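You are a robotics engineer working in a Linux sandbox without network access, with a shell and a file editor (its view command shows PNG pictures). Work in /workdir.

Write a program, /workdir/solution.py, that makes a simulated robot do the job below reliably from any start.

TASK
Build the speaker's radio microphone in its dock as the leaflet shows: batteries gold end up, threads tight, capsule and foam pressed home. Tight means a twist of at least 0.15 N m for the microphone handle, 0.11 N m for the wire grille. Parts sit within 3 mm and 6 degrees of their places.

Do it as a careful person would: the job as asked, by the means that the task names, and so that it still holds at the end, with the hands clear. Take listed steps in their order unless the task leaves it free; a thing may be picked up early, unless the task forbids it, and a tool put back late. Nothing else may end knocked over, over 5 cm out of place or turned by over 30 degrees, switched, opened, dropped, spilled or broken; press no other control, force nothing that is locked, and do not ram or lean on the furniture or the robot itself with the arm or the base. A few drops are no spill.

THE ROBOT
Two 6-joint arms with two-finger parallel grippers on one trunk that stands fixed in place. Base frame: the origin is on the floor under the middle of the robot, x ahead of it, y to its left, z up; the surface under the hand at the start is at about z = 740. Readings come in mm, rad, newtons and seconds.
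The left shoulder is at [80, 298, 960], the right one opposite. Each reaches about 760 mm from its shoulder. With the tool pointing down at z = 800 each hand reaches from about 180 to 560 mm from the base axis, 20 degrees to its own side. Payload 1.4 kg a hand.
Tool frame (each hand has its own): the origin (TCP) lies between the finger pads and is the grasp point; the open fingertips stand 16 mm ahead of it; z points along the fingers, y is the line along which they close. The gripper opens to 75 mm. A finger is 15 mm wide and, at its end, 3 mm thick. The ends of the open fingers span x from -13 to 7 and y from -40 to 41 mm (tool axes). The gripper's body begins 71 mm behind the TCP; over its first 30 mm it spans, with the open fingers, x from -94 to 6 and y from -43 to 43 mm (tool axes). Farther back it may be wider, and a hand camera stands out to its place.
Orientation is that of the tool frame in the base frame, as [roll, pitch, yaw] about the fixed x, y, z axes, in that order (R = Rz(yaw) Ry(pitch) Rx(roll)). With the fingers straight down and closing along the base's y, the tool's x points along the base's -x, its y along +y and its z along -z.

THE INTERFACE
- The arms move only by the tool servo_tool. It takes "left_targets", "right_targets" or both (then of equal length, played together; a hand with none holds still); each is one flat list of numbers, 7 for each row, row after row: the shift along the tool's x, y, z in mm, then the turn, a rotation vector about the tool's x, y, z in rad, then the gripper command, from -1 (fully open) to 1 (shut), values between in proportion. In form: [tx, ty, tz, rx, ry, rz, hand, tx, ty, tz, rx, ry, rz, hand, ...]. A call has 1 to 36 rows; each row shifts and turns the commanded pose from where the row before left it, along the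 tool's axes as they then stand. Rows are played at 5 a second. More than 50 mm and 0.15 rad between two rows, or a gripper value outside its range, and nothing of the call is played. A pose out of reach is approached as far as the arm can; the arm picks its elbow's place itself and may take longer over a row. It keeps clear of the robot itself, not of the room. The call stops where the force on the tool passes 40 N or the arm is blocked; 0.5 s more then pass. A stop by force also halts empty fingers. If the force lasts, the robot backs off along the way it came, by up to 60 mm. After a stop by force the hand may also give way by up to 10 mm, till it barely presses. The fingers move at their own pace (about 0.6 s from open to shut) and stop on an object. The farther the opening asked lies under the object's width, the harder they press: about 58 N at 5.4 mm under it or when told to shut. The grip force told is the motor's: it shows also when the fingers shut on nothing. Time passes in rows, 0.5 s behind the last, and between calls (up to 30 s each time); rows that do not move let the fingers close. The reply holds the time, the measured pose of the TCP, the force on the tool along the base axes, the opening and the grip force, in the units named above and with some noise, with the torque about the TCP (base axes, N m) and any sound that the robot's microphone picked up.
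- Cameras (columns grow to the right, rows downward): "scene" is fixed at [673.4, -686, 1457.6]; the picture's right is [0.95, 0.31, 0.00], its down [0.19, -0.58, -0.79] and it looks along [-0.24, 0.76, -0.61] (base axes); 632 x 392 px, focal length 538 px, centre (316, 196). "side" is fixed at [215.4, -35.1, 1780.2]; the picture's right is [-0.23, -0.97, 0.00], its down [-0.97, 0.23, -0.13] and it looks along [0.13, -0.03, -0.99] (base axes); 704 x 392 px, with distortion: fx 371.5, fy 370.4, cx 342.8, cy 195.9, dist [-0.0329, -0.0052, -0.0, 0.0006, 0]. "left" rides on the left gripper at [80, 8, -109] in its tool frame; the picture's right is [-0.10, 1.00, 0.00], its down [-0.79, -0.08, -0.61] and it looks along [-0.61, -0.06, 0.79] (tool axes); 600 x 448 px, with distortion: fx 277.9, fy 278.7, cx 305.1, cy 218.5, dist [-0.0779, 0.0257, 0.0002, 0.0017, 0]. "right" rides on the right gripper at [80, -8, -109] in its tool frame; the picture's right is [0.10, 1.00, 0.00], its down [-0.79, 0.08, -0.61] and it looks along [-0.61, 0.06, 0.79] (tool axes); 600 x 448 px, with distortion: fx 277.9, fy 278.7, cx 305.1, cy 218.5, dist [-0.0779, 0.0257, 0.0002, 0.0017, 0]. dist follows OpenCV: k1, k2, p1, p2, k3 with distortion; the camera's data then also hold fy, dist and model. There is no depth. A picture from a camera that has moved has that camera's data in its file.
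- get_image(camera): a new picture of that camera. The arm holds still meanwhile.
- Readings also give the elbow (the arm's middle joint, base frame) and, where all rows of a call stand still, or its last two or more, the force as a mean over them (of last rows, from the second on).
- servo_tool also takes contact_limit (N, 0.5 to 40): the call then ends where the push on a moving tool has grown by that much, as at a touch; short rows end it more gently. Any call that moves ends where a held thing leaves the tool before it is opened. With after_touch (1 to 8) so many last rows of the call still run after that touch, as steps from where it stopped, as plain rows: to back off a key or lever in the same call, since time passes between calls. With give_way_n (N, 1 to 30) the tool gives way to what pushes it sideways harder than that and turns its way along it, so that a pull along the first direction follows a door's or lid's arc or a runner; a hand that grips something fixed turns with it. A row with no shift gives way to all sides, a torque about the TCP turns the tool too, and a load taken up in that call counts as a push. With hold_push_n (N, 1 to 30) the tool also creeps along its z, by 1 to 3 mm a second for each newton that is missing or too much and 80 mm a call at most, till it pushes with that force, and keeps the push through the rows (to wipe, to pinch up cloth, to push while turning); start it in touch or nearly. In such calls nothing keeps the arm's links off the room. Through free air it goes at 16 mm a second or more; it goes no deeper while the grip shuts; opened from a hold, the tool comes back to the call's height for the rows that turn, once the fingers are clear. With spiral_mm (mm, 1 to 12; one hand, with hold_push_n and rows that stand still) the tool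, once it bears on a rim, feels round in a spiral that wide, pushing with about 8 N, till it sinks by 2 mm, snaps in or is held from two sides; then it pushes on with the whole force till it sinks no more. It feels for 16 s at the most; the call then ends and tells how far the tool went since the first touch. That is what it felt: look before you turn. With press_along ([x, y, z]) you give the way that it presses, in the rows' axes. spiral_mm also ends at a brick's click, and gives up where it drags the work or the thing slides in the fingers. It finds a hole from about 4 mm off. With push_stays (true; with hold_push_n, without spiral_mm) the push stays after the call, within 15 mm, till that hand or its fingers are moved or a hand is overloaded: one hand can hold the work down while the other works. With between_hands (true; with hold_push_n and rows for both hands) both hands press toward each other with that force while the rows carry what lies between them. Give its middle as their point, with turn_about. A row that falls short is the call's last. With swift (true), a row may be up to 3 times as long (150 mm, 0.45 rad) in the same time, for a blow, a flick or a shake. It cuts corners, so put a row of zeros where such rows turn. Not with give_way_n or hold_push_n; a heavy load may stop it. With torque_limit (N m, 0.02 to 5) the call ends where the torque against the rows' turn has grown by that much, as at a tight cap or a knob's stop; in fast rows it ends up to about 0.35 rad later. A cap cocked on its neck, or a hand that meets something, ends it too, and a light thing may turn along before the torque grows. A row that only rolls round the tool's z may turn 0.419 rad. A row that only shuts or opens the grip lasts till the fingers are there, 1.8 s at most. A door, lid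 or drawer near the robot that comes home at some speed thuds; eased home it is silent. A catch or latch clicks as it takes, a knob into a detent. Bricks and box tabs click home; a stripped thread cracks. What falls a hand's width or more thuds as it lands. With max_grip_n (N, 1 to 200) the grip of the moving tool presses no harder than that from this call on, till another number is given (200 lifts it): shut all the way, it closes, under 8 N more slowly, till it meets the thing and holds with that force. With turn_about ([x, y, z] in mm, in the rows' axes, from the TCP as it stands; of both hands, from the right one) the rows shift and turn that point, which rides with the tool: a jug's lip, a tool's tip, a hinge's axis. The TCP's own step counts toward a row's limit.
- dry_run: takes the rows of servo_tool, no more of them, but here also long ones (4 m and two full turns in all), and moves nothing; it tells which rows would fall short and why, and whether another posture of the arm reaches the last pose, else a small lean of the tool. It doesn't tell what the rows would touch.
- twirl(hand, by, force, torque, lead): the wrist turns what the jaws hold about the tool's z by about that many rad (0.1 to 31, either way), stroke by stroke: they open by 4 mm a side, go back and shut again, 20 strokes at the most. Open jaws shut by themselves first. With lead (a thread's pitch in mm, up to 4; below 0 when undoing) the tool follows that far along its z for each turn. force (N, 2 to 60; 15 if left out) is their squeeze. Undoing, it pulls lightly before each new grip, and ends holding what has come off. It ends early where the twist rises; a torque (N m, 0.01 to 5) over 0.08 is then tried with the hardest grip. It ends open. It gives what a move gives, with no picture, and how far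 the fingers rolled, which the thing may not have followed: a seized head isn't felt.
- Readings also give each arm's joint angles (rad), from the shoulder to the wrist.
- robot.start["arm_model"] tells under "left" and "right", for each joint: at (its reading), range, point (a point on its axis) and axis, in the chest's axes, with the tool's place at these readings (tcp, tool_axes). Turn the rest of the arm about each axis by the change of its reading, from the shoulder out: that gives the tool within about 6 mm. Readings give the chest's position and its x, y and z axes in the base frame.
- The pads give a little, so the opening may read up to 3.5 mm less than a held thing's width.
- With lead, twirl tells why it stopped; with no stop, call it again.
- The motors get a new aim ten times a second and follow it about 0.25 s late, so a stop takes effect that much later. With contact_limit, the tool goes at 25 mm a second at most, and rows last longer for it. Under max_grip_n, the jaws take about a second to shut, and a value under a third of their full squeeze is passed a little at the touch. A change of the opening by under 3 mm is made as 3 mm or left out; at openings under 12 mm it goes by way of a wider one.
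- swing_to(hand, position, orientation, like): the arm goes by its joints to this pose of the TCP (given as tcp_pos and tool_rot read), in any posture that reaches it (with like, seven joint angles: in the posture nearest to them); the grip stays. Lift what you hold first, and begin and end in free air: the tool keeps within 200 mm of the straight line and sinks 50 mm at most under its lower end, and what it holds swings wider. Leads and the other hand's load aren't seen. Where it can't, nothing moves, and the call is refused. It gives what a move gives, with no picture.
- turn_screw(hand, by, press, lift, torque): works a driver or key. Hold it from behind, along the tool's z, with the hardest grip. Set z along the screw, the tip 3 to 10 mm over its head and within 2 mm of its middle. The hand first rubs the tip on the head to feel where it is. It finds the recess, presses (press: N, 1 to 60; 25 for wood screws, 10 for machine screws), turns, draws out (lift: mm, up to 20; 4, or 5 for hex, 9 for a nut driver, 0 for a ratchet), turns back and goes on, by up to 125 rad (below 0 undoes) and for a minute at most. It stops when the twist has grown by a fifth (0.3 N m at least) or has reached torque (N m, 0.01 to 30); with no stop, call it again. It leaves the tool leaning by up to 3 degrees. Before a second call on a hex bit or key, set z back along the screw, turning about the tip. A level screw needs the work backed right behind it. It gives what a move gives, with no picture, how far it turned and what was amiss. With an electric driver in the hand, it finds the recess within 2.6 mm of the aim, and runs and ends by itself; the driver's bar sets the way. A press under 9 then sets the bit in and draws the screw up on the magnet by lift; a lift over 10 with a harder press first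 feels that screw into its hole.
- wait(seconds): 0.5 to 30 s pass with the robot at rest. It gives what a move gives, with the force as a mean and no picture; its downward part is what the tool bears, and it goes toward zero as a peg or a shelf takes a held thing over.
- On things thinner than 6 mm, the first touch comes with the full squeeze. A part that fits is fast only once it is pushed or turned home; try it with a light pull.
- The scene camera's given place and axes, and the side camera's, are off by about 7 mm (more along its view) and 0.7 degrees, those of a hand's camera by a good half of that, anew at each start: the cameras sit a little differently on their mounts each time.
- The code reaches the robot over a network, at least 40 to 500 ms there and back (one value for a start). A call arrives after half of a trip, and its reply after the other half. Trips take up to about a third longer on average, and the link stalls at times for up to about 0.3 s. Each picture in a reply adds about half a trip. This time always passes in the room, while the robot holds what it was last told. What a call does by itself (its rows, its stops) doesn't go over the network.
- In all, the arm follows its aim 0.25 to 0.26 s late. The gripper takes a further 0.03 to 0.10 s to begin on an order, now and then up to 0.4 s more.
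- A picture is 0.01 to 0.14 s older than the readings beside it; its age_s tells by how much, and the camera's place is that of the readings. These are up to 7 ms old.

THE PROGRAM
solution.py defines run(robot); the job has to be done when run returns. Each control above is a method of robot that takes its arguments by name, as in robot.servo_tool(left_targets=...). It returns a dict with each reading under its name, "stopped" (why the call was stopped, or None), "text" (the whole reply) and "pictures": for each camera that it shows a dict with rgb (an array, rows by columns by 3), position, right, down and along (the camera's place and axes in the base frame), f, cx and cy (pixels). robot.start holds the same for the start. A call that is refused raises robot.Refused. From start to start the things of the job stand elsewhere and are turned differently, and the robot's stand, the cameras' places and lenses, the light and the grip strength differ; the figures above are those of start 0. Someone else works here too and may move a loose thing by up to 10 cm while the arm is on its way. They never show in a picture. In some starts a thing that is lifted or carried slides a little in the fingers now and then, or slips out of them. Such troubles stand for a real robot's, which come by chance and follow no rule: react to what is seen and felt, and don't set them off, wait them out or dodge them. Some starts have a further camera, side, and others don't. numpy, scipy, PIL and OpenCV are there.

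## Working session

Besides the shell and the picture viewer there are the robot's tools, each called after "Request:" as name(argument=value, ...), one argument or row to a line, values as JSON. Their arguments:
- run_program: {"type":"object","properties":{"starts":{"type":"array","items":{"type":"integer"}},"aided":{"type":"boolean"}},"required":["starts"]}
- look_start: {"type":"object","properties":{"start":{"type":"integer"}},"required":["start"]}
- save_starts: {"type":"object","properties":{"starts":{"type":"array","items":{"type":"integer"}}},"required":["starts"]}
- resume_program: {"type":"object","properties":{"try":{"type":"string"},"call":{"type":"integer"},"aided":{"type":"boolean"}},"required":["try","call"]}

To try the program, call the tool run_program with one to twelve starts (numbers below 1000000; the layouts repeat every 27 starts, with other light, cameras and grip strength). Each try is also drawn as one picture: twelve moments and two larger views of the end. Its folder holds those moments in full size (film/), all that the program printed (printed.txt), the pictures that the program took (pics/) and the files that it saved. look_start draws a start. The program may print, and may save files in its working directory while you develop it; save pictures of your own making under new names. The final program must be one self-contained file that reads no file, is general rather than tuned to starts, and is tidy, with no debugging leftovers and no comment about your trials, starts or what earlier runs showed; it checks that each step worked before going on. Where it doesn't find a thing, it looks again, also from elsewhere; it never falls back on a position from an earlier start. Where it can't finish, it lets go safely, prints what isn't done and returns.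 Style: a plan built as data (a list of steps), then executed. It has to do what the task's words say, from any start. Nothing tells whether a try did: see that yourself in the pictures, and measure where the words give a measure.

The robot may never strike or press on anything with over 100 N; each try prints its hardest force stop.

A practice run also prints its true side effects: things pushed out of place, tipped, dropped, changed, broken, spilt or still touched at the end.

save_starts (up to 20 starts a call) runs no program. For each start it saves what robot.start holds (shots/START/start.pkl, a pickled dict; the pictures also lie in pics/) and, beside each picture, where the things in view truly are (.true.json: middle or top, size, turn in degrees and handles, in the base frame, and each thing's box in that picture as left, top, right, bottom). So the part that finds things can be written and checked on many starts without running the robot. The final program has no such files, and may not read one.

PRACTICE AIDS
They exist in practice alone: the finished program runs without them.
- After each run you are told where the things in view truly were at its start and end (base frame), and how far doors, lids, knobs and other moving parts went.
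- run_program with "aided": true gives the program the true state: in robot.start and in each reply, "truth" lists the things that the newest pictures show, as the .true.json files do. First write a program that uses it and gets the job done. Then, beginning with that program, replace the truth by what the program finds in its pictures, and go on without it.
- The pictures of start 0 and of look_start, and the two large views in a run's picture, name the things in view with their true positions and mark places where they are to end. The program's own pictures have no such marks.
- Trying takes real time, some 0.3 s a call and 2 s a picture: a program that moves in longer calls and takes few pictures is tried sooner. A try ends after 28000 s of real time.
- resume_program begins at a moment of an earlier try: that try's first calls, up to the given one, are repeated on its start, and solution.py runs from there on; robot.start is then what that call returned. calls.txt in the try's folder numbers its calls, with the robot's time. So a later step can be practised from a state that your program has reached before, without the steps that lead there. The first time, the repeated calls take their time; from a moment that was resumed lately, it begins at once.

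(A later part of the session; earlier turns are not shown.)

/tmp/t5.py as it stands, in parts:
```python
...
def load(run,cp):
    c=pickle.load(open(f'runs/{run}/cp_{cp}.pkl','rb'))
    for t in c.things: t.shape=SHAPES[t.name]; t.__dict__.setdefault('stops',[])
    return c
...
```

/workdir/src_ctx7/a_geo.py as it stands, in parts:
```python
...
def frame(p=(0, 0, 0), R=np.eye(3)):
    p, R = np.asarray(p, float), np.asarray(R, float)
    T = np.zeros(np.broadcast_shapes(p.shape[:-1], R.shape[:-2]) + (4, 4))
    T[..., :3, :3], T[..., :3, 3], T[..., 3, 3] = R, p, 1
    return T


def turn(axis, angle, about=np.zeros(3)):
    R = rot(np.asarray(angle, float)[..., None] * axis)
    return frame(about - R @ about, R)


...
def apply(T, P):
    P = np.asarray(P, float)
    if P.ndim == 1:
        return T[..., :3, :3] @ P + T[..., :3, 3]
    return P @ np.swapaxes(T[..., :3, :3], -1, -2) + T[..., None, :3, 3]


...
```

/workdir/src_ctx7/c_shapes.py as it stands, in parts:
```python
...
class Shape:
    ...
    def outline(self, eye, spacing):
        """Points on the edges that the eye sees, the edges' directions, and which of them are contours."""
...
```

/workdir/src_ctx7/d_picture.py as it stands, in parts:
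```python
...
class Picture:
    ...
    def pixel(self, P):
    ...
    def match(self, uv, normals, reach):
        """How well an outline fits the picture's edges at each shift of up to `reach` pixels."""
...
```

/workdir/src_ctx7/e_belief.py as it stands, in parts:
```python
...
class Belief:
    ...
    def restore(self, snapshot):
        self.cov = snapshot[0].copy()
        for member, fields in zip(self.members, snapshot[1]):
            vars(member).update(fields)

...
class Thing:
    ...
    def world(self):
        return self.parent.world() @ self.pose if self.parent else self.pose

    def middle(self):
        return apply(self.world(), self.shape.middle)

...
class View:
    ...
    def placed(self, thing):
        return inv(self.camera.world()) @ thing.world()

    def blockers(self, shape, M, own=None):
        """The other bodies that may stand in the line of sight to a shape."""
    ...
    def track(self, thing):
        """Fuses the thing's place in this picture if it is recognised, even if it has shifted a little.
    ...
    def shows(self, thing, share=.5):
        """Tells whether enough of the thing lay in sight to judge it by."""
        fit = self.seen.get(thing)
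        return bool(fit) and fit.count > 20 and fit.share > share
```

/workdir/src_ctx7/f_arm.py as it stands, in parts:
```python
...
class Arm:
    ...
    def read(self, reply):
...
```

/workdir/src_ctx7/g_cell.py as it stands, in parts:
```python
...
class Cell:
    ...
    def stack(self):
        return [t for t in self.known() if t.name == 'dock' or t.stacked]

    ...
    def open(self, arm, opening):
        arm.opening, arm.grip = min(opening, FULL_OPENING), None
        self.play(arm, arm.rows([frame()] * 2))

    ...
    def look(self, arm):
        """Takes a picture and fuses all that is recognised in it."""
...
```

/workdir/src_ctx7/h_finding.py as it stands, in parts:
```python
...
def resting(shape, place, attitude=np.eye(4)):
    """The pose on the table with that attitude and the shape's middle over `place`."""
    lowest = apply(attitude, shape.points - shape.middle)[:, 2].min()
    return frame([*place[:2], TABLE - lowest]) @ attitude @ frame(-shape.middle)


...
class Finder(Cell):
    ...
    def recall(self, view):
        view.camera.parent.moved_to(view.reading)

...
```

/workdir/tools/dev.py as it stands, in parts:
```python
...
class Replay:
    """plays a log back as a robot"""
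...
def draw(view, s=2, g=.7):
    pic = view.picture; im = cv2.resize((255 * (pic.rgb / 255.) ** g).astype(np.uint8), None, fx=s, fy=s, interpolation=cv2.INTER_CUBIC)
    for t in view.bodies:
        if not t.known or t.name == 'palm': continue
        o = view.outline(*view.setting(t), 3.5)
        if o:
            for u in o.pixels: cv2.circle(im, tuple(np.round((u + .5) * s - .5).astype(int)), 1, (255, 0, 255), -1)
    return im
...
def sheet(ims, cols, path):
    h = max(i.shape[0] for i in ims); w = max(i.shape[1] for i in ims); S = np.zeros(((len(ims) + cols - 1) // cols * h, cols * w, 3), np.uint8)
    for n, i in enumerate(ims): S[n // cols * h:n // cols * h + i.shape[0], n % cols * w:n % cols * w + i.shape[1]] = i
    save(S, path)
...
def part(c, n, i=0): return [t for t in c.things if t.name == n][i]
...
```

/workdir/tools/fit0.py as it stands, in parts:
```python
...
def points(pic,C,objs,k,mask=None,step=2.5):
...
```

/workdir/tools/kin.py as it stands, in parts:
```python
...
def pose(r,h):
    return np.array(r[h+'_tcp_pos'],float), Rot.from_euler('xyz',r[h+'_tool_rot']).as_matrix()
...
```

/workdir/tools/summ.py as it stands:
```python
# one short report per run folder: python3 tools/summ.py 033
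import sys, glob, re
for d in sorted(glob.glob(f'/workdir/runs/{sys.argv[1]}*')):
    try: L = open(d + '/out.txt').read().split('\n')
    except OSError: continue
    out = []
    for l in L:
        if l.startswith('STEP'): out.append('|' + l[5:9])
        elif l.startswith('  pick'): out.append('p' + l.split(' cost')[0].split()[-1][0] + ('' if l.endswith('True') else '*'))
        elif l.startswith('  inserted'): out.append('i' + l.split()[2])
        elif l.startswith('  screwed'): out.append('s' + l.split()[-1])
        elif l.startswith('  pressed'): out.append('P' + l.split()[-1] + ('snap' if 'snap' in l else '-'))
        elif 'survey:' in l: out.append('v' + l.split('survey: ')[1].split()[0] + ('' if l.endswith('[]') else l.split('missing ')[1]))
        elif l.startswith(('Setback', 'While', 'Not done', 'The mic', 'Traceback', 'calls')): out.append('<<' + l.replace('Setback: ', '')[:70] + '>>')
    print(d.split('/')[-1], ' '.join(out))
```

Request:
run_program(
  starts=[10,11,13,14,15,17],
  aided=true,
)

```text
start 10: the program ran to its end; ended at 907 s after 465 calls; force stops 0; side effects: none; picture: runs/037_start10/film.png
truly, at the start (base frame, mm): microphone dock middle [425.0, 305.0, 755.0], turned 173.0 degrees; battery barrel middle [205.0, 133.0, 778.0], turned 121.0 degrees; slim battery middle [350.0, 70.0, 765.0], turned -169.0 degrees; slim battery middle [248.0, -79.0, 765.0], turned 34.0 degrees; six-sided ring middle [449.0, 149.0, 744.0], turned 70.0 degrees; channel ring middle [339.0, 22.0, 744.0], turned -4.0 degrees; microphone handle middle [410.0, -97.0, 760.0], turned 178.0 degrees; microphone capsule middle [232.0, -34.0, 751.0], turned 65.0 degrees; wire grille middle [461.0, -20.0, 766.0], turned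 -146.0 degrees; foam windscreen middle [271.0, -176.0, 763.0], turned 86.0 degrees; folded blue t-shirt middle [289.0, -437.0, 769.0], turned -89.0 degrees; cell holder middle [298.0, 213.0, 753.0], turned -90.0 degrees; folded blue t-shirt middle [285.0, -435.0, 749.0], turned -91.0 degrees; pizza box inner wall middle [326.0, 468.0, 741.0], turned to 0.0 degrees (shut 90.0, open 0.0); pizza box wall top middle [326.0, 496.0, 741.0], turned to -0.0 degrees (shut 90.0, open 0.0); pizza box front wall middle [326.0, 524.0, 741.0], turned to -0.0 degrees (shut 90.0, open 0.0)
truly, at the end (base frame, mm): microphone dock middle [425.0, 305.0, 755.0], turned 172.0 degrees; battery barrel middle [425.0, 304.0, 787.0], turned 172.0 degrees; slim battery middle [433.0, 303.0, 813.0], turned -102.0 degrees; slim battery middle [417.0, 306.0, 813.0], turned 100.0 degrees; six-sided ring middle [425.0, 304.0, 897.0], turned 113.0 degrees; channel ring middle [425.0, 304.0, 906.0], turned 168.0 degrees; microphone handle middle [425.0, 304.0, 867.0], turned 110.0 degrees; microphone capsule middle [425.0, 304.0, 927.0], turned 79.0 degrees; wire grille middle [397.0, 177.0, 766.0], turned 177.0 degrees; foam windscreen middle [271.0, -176.0, 763.0], turned 86.0 degrees; folded blue t-shirt middle [289.0, -437.0, 769.0], turned -89.0 degrees; folded blue t-shirt middle [285.0, -435.0, 749.0], turned -91.0 degrees; pizza box left front ear middle [215.0, 524.0, 741.0], turned to -0.0 degrees (shut 90.0, open 0.0); pizza box wall top middle [326.0, 496.0, 741.0], turned to -0.0 degrees (shut 90.0, open 0.0); pizza box inner wall middle [326.0, 468.0, 741.0], turned to 0.0 degrees (shut 90.0, open 0.0); pizza box front wall middle [326.0, 524.0, 741.0], turned to -0.0 degrees (shut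 90.0, open 0.0)
truly, parts that move: pizza box inner wall turns from 90 (shut) to 0 (open) degrees: 0 at the start, 0 to 0 on the way, 0 at the end; pizza box wall top turns from 90 (shut) to 0 (open) degrees: -0 at the start, -0 to -0 on the way, -0 at the end; pizza box front wall turns from 90 (shut) to 0 (open) degrees: -0 at the start, -0 to -0 on the way, -0 at the end; pizza box right front ear turns from 90 (shut) to 0 (open) degrees: -0 at the start, -0 to -0 on the way, -0 at the end; pizza box left front ear turns from 90 (shut) to 0 (open) degrees: -0 at the start, -0 to -0 on the way, -0 at the end; pizza box left side turns from 90 (shut) to 0 (open) degrees: 0 at the start, 0 to 0 on the way, 0 at the end
Setback: the barrel is not where it should be.
Setback: the right arm was stopped: stopped in row 4 (right hand): the held thing left the tool; the commanded pose is now the measured one.
Setback: the left arm was stopped: stopped in row 16 (left hand): the held thing left the tool; the commanded pose is now the measured one.
Setback: no hand can take the grille.
Setback: no hand can take the grille.
Setback: no hand can take the grille.
Setback: no hand can take the grille.
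Setback: no hand can take the grille.
Setback: no hand can take the grille.
Not done: grille, foam

start 11: the program ran to its end; ended at 801 s after 435 calls; force stops 0; side effects: none; picture: runs/037_start11/film.png
truly, at the start (base frame, mm): microphone dock middle [527.0, 61.0, 755.0], turned 102.0 degrees; battery barrel middle [471.0, 237.0, 778.0], turned 107.0 degrees; slim battery middle [313.0, 234.0, 765.0], turned 42.0 degrees; slim battery middle [312.0, 175.0, 765.0], turned -11.0 degrees; six-sided ring middle [492.0, 329.0, 744.0], turned -27.0 degrees; channel ring middle [575.0, -56.0, 744.0], turned -11.0 degrees; microphone handle middle [354.0, 59.0, 760.0], turned -26.0 degrees; microphone capsule middle [638.0, -224.0, 751.0], turned -116.0 degrees; wire grille middle [480.0, -125.0, 766.0], turned 127.0 degrees; foam windscreen middle [615.0, -132.0, 763.0], turned -90.0 degrees; folded blue t-shirt middle [389.0, -437.0, 769.0], turned -89.0 degrees; folded blue t-shirt middle [385.0, -435.0, 749.0], turned -91.0 degrees; cell holder middle [398.0, 213.0, 753.0], turned -90.0 degrees; pizza box inner wall middle [426.0, 468.0, 741.0], turned to 0.0 degrees (shut 90.0, open 0.0); pizza box wall top middle [426.0, 496.0, 741.0], turned to -0.0 degrees (shut 90.0, open 0.0); pizza box left front ear middle [315.0, 524.0, 741.0], turned to -0.0 degrees (shut 90.0, open 0.0)
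truly, at the end (base frame, mm): microphone dock middle [316.0, -184.0, 755.0], turned -152.0 degrees; battery barrel middle [316.0, -184.0, 788.0], turned 27.0 degrees; slim battery middle [323.0, -181.0, 813.0], turned -36.0 degrees; slim battery middle [308.0, -187.0, 813.0], turned 70.0 degrees; six-sided ring middle [316.0, -184.0, 897.0], turned -63.0 degrees; channel ring middle [316.0, -185.0, 906.0], turned -1.0 degrees; microphone handle middle [316.0, -184.0, 867.0], turned 103.0 degrees; microphone capsule middle [316.0, -184.0, 927.0], turned 126.0 degrees; wire grille middle [316.0, -184.0, 937.0], turned -146.0 degrees; foam windscreen middle [316.0, -184.0, 948.0], turned -90.0 degrees; folded blue t-shirt middle [389.0, -437.0, 769.0], turned -89.0 degrees; pizza box left front ear middle [315.0, 524.0, 741.0], turned to -0.0 degrees (shut 90.0, open 0.0); folded blue t-shirt middle [385.0, -435.0, 749.0], turned -91.0 degrees; pizza box left side middle [315.0, 641.0, 741.0], turned to 0.0 degrees (shut 90.0, open 0.0); pizza box wall top middle [426.0, 496.0, 741.0], turned to -0.0 degrees (shut 90.0, open 0.0); pizza box inner wall middle [426.0, 468.0, 741.0], turned to 0.0 degrees (shut 90.0, open 0.0)
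truly, parts that move: pizza box inner wall turns from 90 (shut) to 0 (open) degrees: 0 at the start, 0 to 0 on the way, 0 at the end; pizza box wall top turns from 90 (shut) to 0 (open) degrees: -0 at the start, -0 to -0 on the way, -0 at the end; pizza box left front ear turns from 90 (shut) to 0 (open) degrees: -0 at the start, -0 to -0 on the way, -0 at the end; pizza box front wall turns from 90 (shut) to 0 (open) degrees: -0 at the start, -0 to -0 on the way, -0 at the end; pizza box left side turns from 90 (shut) to 0 (open) degrees: 0 at the start, 0 to 0 on the way, 0 at the end; pizza box right front ear turns from 90 (shut) to 0 (open) degrees: -0 at the start, -0 to -0 on the way, -0 at the end
Setback: a fingertip reaches too far into the ring.
The microphone is built.

start 13: the program ran to its end; ended at 631 s after 383 calls; force stops 0; side effects: none; picture: runs/037_start13/film.png
truly, at the start (base frame, mm): microphone dock middle [436.0, 36.0, 755.0], turned -4.0 degrees; battery barrel middle [544.0, 294.0, 778.0], turned 21.0 degrees; slim battery middle [421.0, -84.0, 765.0], turned 83.0 degrees; slim battery middle [459.0, 160.0, 765.0], turned -98.0 degrees; six-sided ring middle [519.0, 165.0, 744.0], turned 103.0 degrees; channel ring middle [569.0, 72.0, 744.0], turned -25.0 degrees; microphone handle middle [289.0, 28.0, 760.0], turned 134.0 degrees; microphone capsule middle [419.0, -183.0, 751.0], turned 4.0 degrees; wire grille middle [359.0, -166.0, 766.0], turned 0.0 degrees; foam windscreen middle [557.0, -78.0, 763.0], turned -92.0 degrees; capsule holder middle [348.0, -72.0, 748.0], turned -90.0 degrees; pizza box left front ear middle [265.0, 524.0, 741.0], turned to -0.0 degrees (shut 90.0, open 0.0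); pizza box inner wall middle [376.0, 468.0, 741.0], turned to 0.0 degrees (shut 90.0, open 0.0); pizza box wall top middle [376.0, 496.0, 741.0], turned to -0.0 degrees (shut 90.0, open 0.0); pizza box front wall middle [376.0, 524.0, 741.0], turned to -0.0 degrees (shut 90.0, open 0.0); pizza box left side middle [265.0, 641.0, 741.0], turned to 0.0 degrees (shut 90.0, open 0.0)
truly, at the end (base frame, mm): microphone dock middle [383.0, 377.0, 755.0], turned 89.0 degrees; battery barrel middle [383.0, 377.0, 788.0], turned -91.0 degrees; slim battery middle [383.0, 385.0, 813.0], turned 36.0 degrees; slim battery middle [382.0, 369.0, 813.0], turned 32.0 degrees; six-sided ring middle [383.0, 377.0, 897.0], turned 91.0 degrees; channel ring middle [383.0, 377.0, 906.0], turned -13.0 degrees; microphone handle middle [383.0, 377.0, 867.0], turned 146.0 degrees; microphone capsule middle [383.0, 377.0, 927.0], turned 99.0 degrees; wire grille middle [383.0, 377.0, 937.0], turned -155.0 degrees; foam windscreen middle [383.0, 377.0, 948.0], turned -48.0 degrees; folded blue t-shirt middle [339.0, -437.0, 769.0], turned -89.0 degrees; pizza box left front ear middle [265.0, 524.0, 741.0], turned to -0.0 degrees (shut 90.0, open 0.0); folded blue t-shirt middle [335.0, -435.0, 749.0], turned -91.0 degrees; pizza box left side middle [265.0, 641.0, 741.0], turned to 0.0 degrees (shut 90.0, open 0.0); pizza box wall top middle [376.0, 496.0, 741.0], turned to -0.0 degrees (shut 90.0, open 0.0); pizza box inner wall middle [376.0, 468.0, 741.0], turned to 0.0 degrees (shut 90.0, open 0.0)
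truly, parts that move: pizza box left front ear turns from 90 (shut) to 0 (open) degrees: -0 at the start, -0 to -0 on the way, -0 at the end; pizza box inner wall turns from 90 (shut) to 0 (open) degrees: 0 at the start, 0 to 0 on the way, 0 at the end; pizza box wall top turns from 90 (shut) to 0 (open) degrees: -0 at the start, -0 to -0 on the way, -0 at the end; pizza box front wall turns from 90 (shut) to 0 (open) degrees: -0 at the start, -0 to -0 on the way, -0 at the end; pizza box left side turns from 90 (shut) to 0 (open) degrees: 0 at the start, 0 to 0 on the way, 0 at the end; pizza box right front ear turns from 90 (shut) to 0 (open) degrees: -0 at the start, -0 to -0 on the way, -0 at the end
The microphone is built.

start 14: the program ran to its end; ended at 692 s after 407 calls; force stops 0; side effects: none; picture: runs/037_start14/film.png
truly, at the start (base frame, mm): microphone dock middle [428.0, 79.0, 755.0], turned -97.0 degrees; battery barrel middle [264.0, 299.0, 778.0], turned -68.0 degrees; slim battery middle [328.0, 88.0, 765.0], turned 150.0 degrees; slim battery middle [520.0, 209.0, 765.0], turned 127.0 degrees; six-sided ring middle [568.0, 48.0, 744.0], turned 33.0 degrees; channel ring middle [444.0, 208.0, 744.0], turned 21.0 degrees; microphone handle middle [253.0, 205.0, 760.0], turned -56.0 degrees; microphone capsule middle [253.0, 78.0, 751.0], turned 48.0 degrees; wire grille middle [538.0, -42.0, 766.0], turned 152.0 degrees; foam windscreen middle [364.0, -127.0, 763.0], turned 67.0 degrees; pizza box left front ear middle [265.0, 574.0, 741.0], turned to -0.0 degrees (shut 90.0, open 0.0); capsule holder middle [348.0, -22.0, 748.0], turned -90.0 degrees; pizza box inner wall middle [376.0, 518.0, 741.0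], turned to 0.0 degrees (shut 90.0, open 0.0); pizza box wall top middle [376.0, 546.0, 741.0], turned to -0.0 degrees (shut 90.0, open 0.0); pizza box front wall middle [376.0, 574.0, 741.0], turned to -0.0 degrees (shut 90.0, open 0.0); pizza box left side middle [265.0, 691.0, 741.0], turned to 0.0 degrees (shut 90.0, open 0.0)
truly, at the end (base frame, mm): microphone dock middle [298.0, 403.0, 755.0], turned -90.0 degrees; battery barrel middle [298.0, 403.0, 788.0], turned -91.0 degrees; slim battery middle [299.0, 411.0, 813.0], turned -59.0 degrees; slim battery middle [297.0, 395.0, 813.0], turned -134.0 degrees; six-sided ring middle [298.0, 404.0, 897.0], turned 54.0 degrees; channel ring middle [298.0, 403.0, 906.0], turned 15.0 degrees; microphone handle middle [298.0, 403.0, 867.0], turned -121.0 degrees; microphone capsule middle [298.0, 403.0, 927.0], turned -92.0 degrees; wire grille middle [298.0, 403.0, 937.0], turned -164.0 degrees; foam windscreen middle [298.0, 403.0, 948.0], turned 9.0 degrees; folded blue t-shirt middle [339.0, -387.0, 769.0], turned -89.0 degrees; pizza box left front ear middle [265.0, 574.0, 741.0], turned to -0.0 degrees (shut 90.0, open 0.0); folded blue t-shirt middle [335.0, -385.0, 749.0], turned -91.0 degrees; pizza box inner wall middle [376.0, 518.0, 741.0], turned to 0.0 degrees (shut 90.0, open 0.0); pizza box wall top middle [376.0, 546.0, 741.0], turned to -0.0 degrees (shut 90.0, open 0.0); pizza box front wall middle [376.0, 574.0, 741.0], turned to -0.0 degrees (shut 90.0, open 0.0)
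truly, parts that move: pizza box left front ear turns from 90 (shut) to 0 (open) degrees: -0 at the start, -0 to -0 on the way, -0 at the end; pizza box inner wall turns from 90 (shut) to 0 (open) degrees: 0 at the start, 0 to 0 on the way, 0 at the end; pizza box wall top turns from 90 (shut) to 0 (open) degrees: -0 at the start, -0 to -0 on the way, -0 at the end; pizza box front wall turns from 90 (shut) to 0 (open) degrees: -0 at the start, -0 to -0 on the way, -0 at the end; pizza box left side turns from 90 (shut) to 0 (open) degrees: 0 at the start, 0 to 0 on the way, 0 at the end; pizza box right front ear turns from 90 (shut) to 0 (open) degrees: -0 at the start, -0 to -0 on the way, -0 at the end
The microphone is built.

start 15: the program ran to its end; ended at 872 s after 445 calls; force stops 0; side effects: none; picture: runs/037_start15/film.png
truly, at the start (base frame, mm): microphone dock middle [512.0, 185.0, 755.0], turned -1.0 degrees; battery barrel middle [412.0, 172.0, 778.0], turned -118.0 degrees; slim battery middle [290.0, 81.0, 765.0], turned -83.0 degrees; slim battery middle [518.0, -125.0, 765.0], turned 143.0 degrees; six-sided ring middle [570.0, 314.0, 744.0], turned 82.0 degrees; channel ring middle [397.0, 79.0, 744.0], turned -73.0 degrees; microphone handle middle [307.0, 142.0, 760.0], turned -180.0 degrees; microphone capsule middle [474.0, 53.0, 751.0], turned 159.0 degrees; wire grille middle [361.0, -106.0, 766.0], turned 119.0 degrees; foam windscreen middle [256.0, 16.0, 763.0], turned 58.0 degrees; folded blue t-shirt middle [339.0, -387.0, 769.0], turned -89.0 degrees; folded blue t-shirt middle [335.0, -385.0, 749.0], turned -91.0 degrees; cell holder middle [348.0, 263.0, 753.0], turned -90.0 degrees; capsule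 holder middle [348.0, -22.0, 748.0], turned -90.0 degrees; pizza box inner wall middle [376.0, 518.0, 741.0], turned to 0.0 degrees (shut 90.0, open 0.0); pizza box wall top middle [376.0, 546.0, 741.0], turned to -0.0 degrees (shut 90.0, open 0.0)
truly, at the end (base frame, mm): microphone dock middle [376.0, 405.0, 755.0], turned -31.0 degrees; battery barrel middle [376.0, 405.0, 788.0], turned -33.0 degrees; slim battery middle [369.0, 410.0, 813.0], turned -86.0 degrees; six-sided ring middle [376.0, 405.0, 897.0], turned 40.0 degrees; channel ring middle [376.0, 406.0, 906.0], turned -49.0 degrees; microphone handle middle [376.0, 405.0, 867.0], turned 163.0 degrees; wire grille middle [376.0, 405.0, 937.0], turned 83.0 degrees; foam windscreen middle [376.0, 405.0, 948.0], turned -104.0 degrees; folded blue t-shirt middle [339.0, -387.0, 769.0], turned -89.0 degrees; pizza box left front ear middle [265.0, 574.0, 741.0], turned to -0.0 degrees (shut 90.0, open 0.0); folded blue t-shirt middle [335.0, -385.0, 749.0], turned -91.0 degrees; pizza box inner wall middle [376.0, 518.0, 741.0], turned to 0.0 degrees (shut 90.0, open 0.0); pizza box wall top middle [376.0, 546.0, 741.0], turned to -0.0 degrees (shut 90.0, open 0.0); pizza box front wall middle [376.0, 574.0, 741.0], turned to -0.0 degrees (shut 90.0, open 0.0); pizza box left side middle [265.0, 691.0, 741.0], turned to 0.0 degrees (shut 90.0, open 0.0); cell holder middle [348.0, 263.0, 753.0], turned -90.0 degrees
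truly, parts that move: pizza box inner wall turns from 90 (shut) to 0 (open) degrees: 0 at the start, 0 to 0 on the way, 0 at the end; pizza box wall top turns from 90 (shut) to 0 (open) degrees: -0 at the start, -0 to -0 on the way, -0 at the end; pizza box left front ear turns from 90 (shut) to 0 (open) degrees: -0 at the start, -0 to -0 on the way, -0 at the end; pizza box front wall turns from 90 (shut) to 0 (open) degrees: -0 at the start, -0 to -0 on the way, -0 at the end; pizza box left side turns from 90 (shut) to 0 (open) degrees: 0 at the start, 0 to 0 on the way, 0 at the end; pizza box right front ear turns from 90 (shut) to 0 (open) degrees: -0 at the start, -0 to -0 on the way, -0 at the end
Setback: the dock is not where it should be.
Setback: a fingertip reaches too far into the ring.
The microphone is built.

start 17: the program ran to its end; ended at 694 s after 403 calls; force stops 0; side effects: none; picture: runs/037_start17/film.png
truly, at the start (base frame, mm): microphone dock middle [431.0, 7.0, 755.0], turned -120.0 degrees; battery barrel middle [390.0, 184.0, 778.0], turned 163.0 degrees; slim battery middle [394.0, 295.0, 765.0], turned -128.0 degrees; slim battery middle [252.0, 0.0, 765.0], turned 10.0 degrees; six-sided ring middle [530.0, -154.0, 744.0], turned 179.0 degrees; channel ring middle [311.0, -303.0, 744.0], turned 78.0 degrees; microphone handle middle [254.0, -71.0, 760.0], turned 7.0 degrees; microphone capsule middle [420.0, -277.0, 751.0], turned 145.0 degrees; wire grille middle [370.0, -150.0, 766.0], turned 10.0 degrees; foam windscreen middle [506.0, -254.0, 763.0], turned 58.0 degrees; cell holder middle [298.0, 113.0, 753.0], turned -90.0 degrees; folded blue t-shirt middle [289.0, -537.0, 769.0], turned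 -89.0 degrees; folded blue t-shirt middle [285.0, -535.0, 749.0], turned -91.0 degrees; pizza box inner wall middle [326.0, 368.0, 741.0], turned to 0.0 degrees (shut 90.0, open 0.0); pizza box wall top middle [326.0, 396.0, 741.0], turned to -0.0 degrees (shut 90.0, open 0.0); pizza box front wall middle [326.0, 424.0, 741.0], turned to -0.0 degrees (shut 90.0, open 0.0)
truly, at the end (base frame, mm): microphone dock middle [370.0, -48.0, 755.0], turned -151.0 degrees; battery barrel middle [370.0, -48.0, 788.0], turned 28.0 degrees; slim battery middle [363.0, -51.0, 813.0], turned -160.0 degrees; slim battery middle [377.0, -44.0, 813.0], turned 90.0 degrees; six-sided ring middle [370.0, -48.0, 897.0], turned -140.0 degrees; channel ring middle [370.0, -47.0, 906.0], turned -72.0 degrees; microphone handle middle [370.0, -48.0, 867.0], turned 135.0 degrees; microphone capsule middle [370.0, -48.0, 927.0], turned -156.0 degrees; wire grille middle [370.0, -48.0, 937.0], turned -172.0 degrees; foam windscreen middle [370.0, -48.0, 948.0], turned -136.0 degrees; folded blue t-shirt middle [289.0, -537.0, 769.0], turned -89.0 degrees; folded blue t-shirt middle [285.0, -535.0, 749.0], turned -91.0 degrees; pizza box left side middle [215.0, 541.0, 741.0], turned to 0.0 degrees (shut 90.0, open 0.0); pizza box left front ear middle [215.0, 424.0, 741.0], turned to -0.0 degrees (shut 90.0, open 0.0); pizza box middle [326.0, 541.0, 741.0], turned 0.0 degrees; pizza box front wall middle [326.0, 424.0, 741.0], turned to -0.0 degrees (shut 90.0, open 0.0)
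truly, parts that move: pizza box inner wall turns from 90 (shut) to 0 (open) degrees: 0 at the start, 0 to 0 on the way, 0 at the end; pizza box wall top turns from 90 (shut) to 0 (open) degrees: -0 at the start, -0 to -0 on the way, -0 at the end; pizza box front wall turns from 90 (shut) to 0 (open) degrees: -0 at the start, -0 to -0 on the way, -0 at the end; pizza box left front ear turns from 90 (shut) to 0 (open) degrees: -0 at the start, -0 to -0 on the way, -0 at the end; pizza box right front ear turns from 90 (shut) to 0 (open) degrees: -0 at the start, -0 to -0 on the way, -0 at the end; pizza box left side turns from 90 (shut) to 0 (open) degrees: 0 at the start, 0 to 0 on the way, 0 at the end
The microphone is built.
```

```bash
cd /workdir && python3 tools/summ.py 037 && grep -v checkpoint runs/037_start10/out.txt | cut -c1-170 | sed -n '/STEP grille/,$p' | head -50
```

```text
037_start10 v12 |dock |barr pl <<the barrel is not where it should be.>> v3 |barr pl i9 |batt pl i8 |batt pl i9 |hand pr <<the right arm was stopped: stopped in row 4 (right hand): the held thi>> v3 |hand pr i11 s12.7 |six- pl i13 |chan pl i6 |caps pr* pl i11 P19snap |gril pl <<the left arm was stopped: stopped in row 16 (left hand): the held thin>> v27 |gril <<no hand can take the grille.>> v15 |gril <<no hand can take the grille.>> v3 |gril <<no hand can take the grille.>> v3 |gril <<no hand can take the grille.>> v15 |gril <<no hand can take the grille.>> v3 |gril <<no hand can take the grille.>> <<Not done: grille, foam>> <<calls 466 cpu 164>>
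037_start11 v24 |dock pl |barr pl i5 |batt pr i7 |batt pl i7 |hand pr i5 s12.7 |six- pl* pr <<a fingertip reaches too far into the ring.>> v3 |six- pr i5 |chan pr i7 |caps pr* pr i4 P18snap |gril pr i5 s12.7 |foam pr i7 P16snap <<The microphone is built.>> <<calls 436 cpu 98>>
037_start13 v12 |dock pl |barr pl i9 |batt pl i8 |batt pl i12 |hand pl i19 s12.8 |six- pl i3 |chan pl i5 |caps pl i5 P22snap |gril pl i5 s12.7 |foam pl i17 P16snap <<The microphone is built.>> <<calls 384 cpu 86>>
037_start14 v24 |dock pl |barr pl i10 |batt pl i6 |batt pl i15 |hand pl i8 s12.7 |six- pl* pl i6 |chan pl i5 |caps pl i5 P26snap |gril pl i9 s12.6 |foam pl i11 P14snap <<The microphone is built.>> <<calls 408 cpu 91>>
037_start15 v12 |dock pl <<the dock is not where it should be.>> v3 |dock pl |barr pl i8 |batt pr* pl i11 |batt pl i6 |hand pl i17 s12.8 |six- pl <<a fingertip reaches too far into the ring.>> v3['cell holder'] |six- pl i6 |chan pl i7 |caps pr i8 P23snap |gril pl i6 s12.7 |foam pl i11 P15snap <<The microphone is built.>> <<calls 446 cpu 91>>
037_start17 v12 |dock pl |barr pl i9 |batt pl i9 |batt pl i8 |hand pl* pr i15 s12.7 |six- pr i5 |chan pr i8 |caps pr i4 P25snap |gril pr i9 s12.7 |foam pr i24 P15snap <<The microphone is built.>> <<calls 404 cpu 91>>
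STEP grille
  pick grille left cost 1.2 opening 67 direct True
  [303] l w67.1 grille:0.91/113/1.0 est [458.6 -21.4 765.7] t0.4 y-0 | [461.0, -20.0, 766.0] t0 y-146.0 z[740.0, 792.0]
  [307] l w67.1 grille:0.84/153/1.0 est [458.7 -21.4 765.7] t0.4 y0 | [461.0, -20.0, 766.0] t0 y-146.0 z[740.0, 792.0]
  [310] l w47.5 grille:0.71/149/1.0 est [458.8 -20.8 816.9] t0.1 y0 | [461.0, -20.0, 816.0] t0 y-146.0 z[790.0, 842.0]
   [311] stopped: stopped in row 16 (left hand): the held thing left the tool; the commanded pose is now the measured one
Setback: the left arm was stopped: stopped in row 16 (left hand): the held thing left the tool; the commanded pose is now the measured one.
  [313] review at [488.5  66.6 760. ]
  [375] survey: 27 views, missing []
STEP grille
Setback: no hand can take the grille.
  [376] review at [ 297.6 -128.5  760. ]
  [408] survey: 15 views, missing []
STEP grille
Setback: no hand can take the grille.
  [409] review at [ 270.  -168.3  760. ]
  [417] survey: 3 views, missing []
STEP grille
Setback: no hand can take the grille.
  [418] review at [ 223.3 -170.1  760. ]
  [424] survey: 3 views, missing []
STEP grille
Setback: no hand can take the grille.
  [425] review at [ 222.9 -171.9  760. ]
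  [457] survey: 15 views, missing []
STEP grille
Setback: no hand can take the grille.
  [458] review at [ 269.7 -167.5  760. ]
  [464] survey: 3 views, missing []
STEP grille
Setback: no hand can take the grille.
Not done: grille, foam
calls 466 cpu 164
```

```bash
cd /workdir && cat tools/peek.py; python3 - <<'E'
exec(open('/workdir/tools/aided.py').read())
L=pickle.load(open('runs/037_start10/log.pkl','rb'))
for i,(n,k,r) in enumerate(L):
    if i>308 and n=='get_image':
        x=[x for x in r['truth'] if x['name']=='wire grille']
        if x: print(i,k['camera'][0],x[0]['centre'],x[0]['tilt'],x[0]['yaw'],end=' | ')
print()
R=Replay('runs/037_start10/log.pkl'); R.start={}
for cp in (375,408,417,424,457,464):
    c=restore(f'runs/037_start10/cp_{cp}.pkl',R); t=part(c,'grille'); print(cp,t.middle(),t.world()[:3,2], t.parent)
E
```

```text
# crops round a true thing in a run's pictures: peek.py RUN name first last [size]
exec(open('/workdir/tools/dev.py').read())
def crops(run,name,a,b,half=45,out=260,most=8):
    log=pickle.load(open(f'/workdir/runs/{run}/log.pkl','rb')); ims=[]
    for i,(n,k,r) in enumerate(log):
        if n=='get_image' and a<=i<=b:
            d=r['pictures'][k['camera']]; p=Picture(d,[])
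            for t in r['truth']:
                if LONG.get(t['name'])==name:
                    C=frame(d['position'],np.transpose([d['right'],d['down'],d['along']])); Q=apply(inv(C),np.array(t['centre'],float)); u=p.pixel(Q)
                    if p.inside(u,20) and len(ims)<most:
                        h=int(half*p.focal[0]/Q[2])+22; im=cv2.getRectSubPix((255*(p.rgb/255.)**.7).astype(np.uint8),(2*h,2*h),tuple(map(float,u)))
                        im=cv2.resize(im,(out,out),interpolation=cv2.INTER_CUBIC); cv2.putText(im,'%d t%d y%d'%(i,t['tilt'],t['yaw']),(3,14),0,.5,(255,255,0),1); ims.append(im)
    return ims
if __name__=='__main__':
    ims=[]
    for a in sys.argv[1:]:
        run,name,i,j,*m=a.split(','); ims+=crops(run,name,int(i),int(j),30,300,int(m[0]) if m else 5)
    sheet(ims,5,'/workdir/view/a.png')
310 l [461.0, -20.0, 816.0] 0 -146.0 | 316 l [397.0, 177.0, 766.0] 159 177.0 | 318 l [397.0, 177.0, 766.0] 159 177.0 | 320 l [397.0, 177.0, 766.0] 159 177.0 | 322 l [397.0, 177.0, 766.0] 159 177.0 | 324 l [397.0, 177.0, 766.0] 159 177.0 | 326 l [397.0, 177.0, 766.0] 159 177.0 | 328 l [397.0, 177.0, 766.0] 159 177.0 | 330 l [397.0, 177.0, 766.0] 159 177.0 | 332 l [397.0, 177.0, 766.0] 159 177.0 | 335 r [397.0, 177.0, 766.0] 159 177.0 | 337 r [397.0, 177.0, 766.0] 159 177.0 | 339 r [397.0, 177.0, 766.0] 159 177.0 | 341 r [397.0, 177.0, 766.0] 159 177.0 | 343 r [397.0, 177.0, 766.0] 159 177.0 | 345 r [397.0, 177.0, 766.0] 159 177.0 | 347 r [397.0, 177.0, 766.0] 159 177.0 | 350 l [397.0, 177.0, 766.0] 159 177.0 | 352 l [397.0, 177.0, 766.0] 159 177.0 | 354 l [397.0, 177.0, 766.0] 159 177.0 | 356 l [397.0, 177.0, 766.0] 159 177.0 | 358 l [397.0, 177.0, 766.0] 159 177.0 | 360 l [397.0, 177.0, 766.0] 159 177.0 | 362 l [397.0, 177.0, 766.0] 159 177.0 | 365 r [397.0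, 177.0, 766.0] 159 177.0 | 367 r [397.0, 177.0, 766.0] 159 177.0 | 369 r [397.0, 177.0, 766.0] 159 177.0 | 371 r [397.0, 177.0, 766.0] 159 177.0 | 373 r [397.0, 177.0, 766.0] 159 177.0 | 375 r [397.0, 177.0, 766.0] 159 177.0 | 378 r [397.0, 177.0, 766.0] 159 177.0 | 380 r [397.0, 177.0, 766.0] 159 177.0 | 382 r [397.0, 177.0, 766.0] 159 177.0 | 385 l [397.0, 177.0, 766.0] 159 177.0 | 387 l [397.0, 177.0, 766.0] 159 177.0 | 389 l [397.0, 177.0, 766.0] 159 177.0 | 391 l [397.0, 177.0, 766.0] 159 177.0 | 393 l [397.0, 177.0, 766.0] 159 177.0 | 395 l [397.0, 177.0, 766.0] 159 177.0 | 398 r [397.0, 177.0, 766.0] 159 177.0 | 400 r [397.0, 177.0, 766.0] 159 177.0 | 402 r [397.0, 177.0, 766.0] 159 177.0 | 404 r [397.0, 177.0, 766.0] 159 177.0 | 406 r [397.0, 177.0, 766.0] 159 177.0 | 408 r [397.0, 177.0, 766.0] 159 177.0 | 411 r [397.0, 177.0, 766.0] 159 177.0 | 413 r [397.0, 177.0, 766.0] 159 177.0 | 415 r [397.0, 177.0, 766.0] 159 177.0 | 417 r [397.0, 177.0, 766.0] 159 177.0 | 420 r [397.0, 177.0, 766.0] 159 177.0 | 422 r [397.0, 177.0, 766.0] 159 177.0 | 424 r [397.0, 177.0, 766.0] 159 177.0 | 427 r [397.0, 177.0, 766.0] 159 177.0 | 429 r [397.0, 177.0, 766.0] 159 177.0 | 431 r [397.0, 177.0, 766.0] 159 177.0 | 434 l [397.0, 177.0, 766.0] 159 177.0 | 436 l [397.0, 177.0, 766.0] 159 177.0 | 438 l [397.0, 177.0, 766.0] 159 177.0 | 440 l [397.0, 177.0, 766.0] 159 177.0 | 442 l [397.0, 177.0, 766.0] 159 177.0 | 444 l [397.0, 177.0, 766.0] 159 177.0 | 447 r [397.0, 177.0, 766.0] 159 177.0 | 449 r [397.0, 177.0, 766.0] 159 177.0 | 451 r [397.0, 177.0, 766.0] 159 177.0 | 453 r [397.0, 177.0, 766.0] 159 177.0 | 455 r [397.0, 177.0, 766.0] 159 177.0 | 457 r [397.0, 177.0, 766.0] 159 177.0 | 460 r [397.0, 177.0, 766.0] 159 177.0 | 462 r [397.0, 177.0, 766.0] 159 177.0 | 464 r [397.0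, 177.0, 766.0] 159 177.0 | 
375 [532.5 539.3 764.1] [-0.7 -0.7 -0.1] None
408 [532.3 539.6 764.2] [-0.7 -0.7 -0.1] None
417 [532.3 539.6 764.2] [-0.7 -0.7 -0.1] None
424 [532.3 539.6 764.2] [-0.7 -0.7 -0.1] None
457 [531.4 536.8 764.3] [-0.7 -0.7 -0.1] None
464 [531.4 536.9 764.3] [-0.7 -0.7 -0.1] None
```

```bash
cd /workdir && cat > tools/fallen.py <<'E'
# logged views of a fallen grille, for offline work
exec(open('/workdir/tools/drops.py').read())
CASES=[('036_start8',497,492,497),('036_start8',553,519,524),('036_start9',190,185,190),('036_start9',206,201,206),('036_start9',257,250,257),('037_start10',375,314,320),('037_start10',375,320,333),('036_start8',609,603,609)]
def load(run,cp,a,b,name='grille'):
    R=Replay(f'/workdir/runs/{run}/log.pkl'); R.start={}; c=restore(f'/workdir/runs/{run}/cp_{cp}.pkl',R); t=part(c,name); t.pose=t.parent=None; views=[]; truth=None
    for i in range(a-1,b+1):
        n,k,r=R.log[i]
        if n=='get_image':
            R.i=i-1; arm=c.arms[k['camera']=='right']; arm.has_crept=lambda d:False; views.append(Job.look(c,arm)); del arm.has_crept
            truth=next((x for x in r['truth'] if LONG.get(x['name'])==name),truth)
            dock=next((x for x in r['truth'] if LONG.get(x['name'])=='dock'),None)
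        else:
            c.reply=r
            for arm in c.arms: arm.read(r)
    c.robot=None; c.reply={k:v for k,v in c.reply.items() if k!='pictures'}
    return c,t,views,truth
def fresh(c):
    for t in c.things: t.shape=SHAPES[t.name]
    for a in c.arms:
        for k,f in a.fingers.items(): f.shape=FINGERS[k]
def case(i):
    c,t,views,truth=pickle.load(open(f'/workdir/view/fallen{i}.pkl','rb')); fresh(c); return c,t,views,truth
def crop(c,v,t,out=250,where=None):
    c.recall(v); Q=apply(v.placed(t),t.shape.middle) if where is None else apply(inv(v.camera.world()),where); u=v.picture.pixel(Q)*3; h=int(t.shape.size*834/Q[2])+20
    return cv2.resize(cv2.getRectSubPix(draw(v,3),(2*h,2*h),tuple(map(float,u))),(out,out))
if __name__=='__main__':
    for i,x in enumerate(CASES):
        d=load(*x); pickle.dump(d,open(f'/workdir/view/fallen{i}.pkl','wb')); print(i,x,len(d[2]),d[3] and (d[3]['centre'],d[3]['tilt'],d[3]['yaw']))
E
python3 tools/fallen.py; ls -la view/fallen*
```

```text
0 ('036_start8', 497, 492, 497) 3 ([328.0, -12.0, 765.0], 119, 134.0)
1 ('036_start8', 553, 519, 524) 2 ([424.0, -154.0, 766.0], 159, 17.0)
2 ('036_start9', 190, 185, 190) 3 ([383.0, -276.0, 766.0], 140, -165.0)
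3 ('036_start9', 206, 201, 206) 3 ([383.0, -276.0, 766.0], 140, -165.0)
4 ('036_start9', 257, 250, 257) 4 ([388.0, -281.0, 766.0], 159, 72.0)
5 ('037_start10', 375, 314, 320) 3 ([397.0, 177.0, 766.0], 159, 177.0)
6 ('037_start10', 375, 320, 333) 7 ([397.0, 177.0, 766.0], 159, 177.0)
7 ('036_start8', 609, 603, 609) 4 ([424.0, -154.0, 766.0], 159, 17.0)
-rw-r--r-- 1 agent agent  52834641 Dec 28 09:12 view/fallen0.pkl
-rw-r--r-- 1 agent agent  35631240 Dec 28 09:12 view/fallen1.pkl
-rw-r--r-- 1 agent agent  52828023 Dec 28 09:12 view/fallen2.pkl
-rw-r--r-- 1 agent agent  39924677 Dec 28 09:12 view/fallen3.pkl
-rw-r--r-- 1 agent agent  57132036 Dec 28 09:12 view/fallen4.pkl
-rw-r--r-- 1 agent agent  52826811 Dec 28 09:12 view/fallen5.pkl
-rw-r--r-- 1 agent agent 108750730 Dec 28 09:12 view/fallen6.pkl
-rw-r--r-- 1 agent agent  70047880 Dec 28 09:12 view/fallen7.pkl
```

```bash
cd /workdir && cat > /tmp/f1.py <<'E'
exec(open('/workdir/tools/fallen.py').read().split("if __name__")[0].replace("exec(open('/workdir/tools/drops.py').read())","exec(open('/workdir/tools/drops.py').read())"))
ims=[]
for ci in (0,1,2,4,5,6):
    c,t,views,truth=case(ci); S=t.shape
    best=[]
    g=np.arange(-24,25,2.); D=np.stack(np.meshgrid(g,g,[0]),-1).reshape(-1,3)
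    for slope in [truth['tilt']]:
        for hd in range(0,360,10):
            A=turn(Z,np.radians(hd))@turn(Y,np.radians(slope)); W=resting(S,truth['centre'],A); tot=0;n=0
            for v in views:
                c.recall(v); M=inv(v.camera.world())@W; o=v.outline(S,M,v.blockers(S,M),3)
                if o and o.share>.6:
                    keep=o.points[:,2]<.5
                    if keep.sum()<8: continue
                    m=v.picture.match(o.pixels[keep],o.normals[keep],45)
                    p=apply(W,o.points[keep].mean(0)); C=inv(v.camera.world()); sh=np.round(v.picture.pixel(apply(C,p+D))-v.picture.pixel(apply(C,p))).astype(int).clip(-45,45)+45
                    tot=tot+cv2.dilate(m,np.ones((3,3)))[sh[:,1],sh[:,0]]; n+=1
            if n: best.append((tot.max()/(n+.3),hd,slope,frame(D[tot.argmax()])@W))
    best.sort(key=lambda b:-b[0]); print(ci,truth['tilt'],[('%.2f'%b[0],b[1]) for b in best[:5]], apply(best[0][3],S.middle)-truth['centre'])
    t.lay(best[0][3],2,.1)
    for v in views:
        c.recall(v); v.track(t)
    print('   ',['%.2f'%v.fit(t).score if v.fit(t) else None for v in views if not c.recall(v)], np.degrees(np.arccos(t.pose[2,2])))
    ims+=[crop(c,v,t) for v in views if v.shows(t)][:3]
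sheet(ims,6,'/workdir/view/a.png')
E
rm -f view/a.png; python3 /tmp/f1.py
```

```text
0 119 [('0.53', 40), ('0.43', 50), ('0.39', 150), ('0.39', 30), ('0.37', 60)] [-4.  10.  -0.2]
    ['0.62', '0.61', '0.48'] 117.36400477445387
1 159 [('0.52', 170), ('0.51', 160), ('0.46', 150), ('0.46', 180), ('0.39', 190)] [-4.   8.  -0.2]
    ['0.60', '0.52'] 157.88158980047095
2 140 [('0.63', 0), ('0.61', 350), ('0.60', 10), ('0.55', 20), ('0.54', 340)] [ 6.  -4.  -0.6]
    ['0.71', '0.75', '0.52'] 139.25116089939428
4 159 [('0.58', 200), ('0.58', 190), ('0.54', 210), ('0.50', 180), ('0.46', 220)] [ 8.  -2.  -0.2]
    ['0.48', '0.50', '0.49', '0.52'] 156.9317367327951
5 159 [('0.53', 120), ('0.49', 110), ('0.48', 130), ('0.44', 100), ('0.39', 140)] [-4.  -6.  -0.2]
    ['0.82', '0.57', '0.55'] 157.40397808760838
6 159 [('0.68', 130), ('0.67', 120), ('0.67', 110), ('0.65', 100), ('0.61', 140)] [-4.  -2.  -0.2]
    ['0.54', '0.54', None, '0.82', None, '0.48', '0.45'] 160.48616561954833
```

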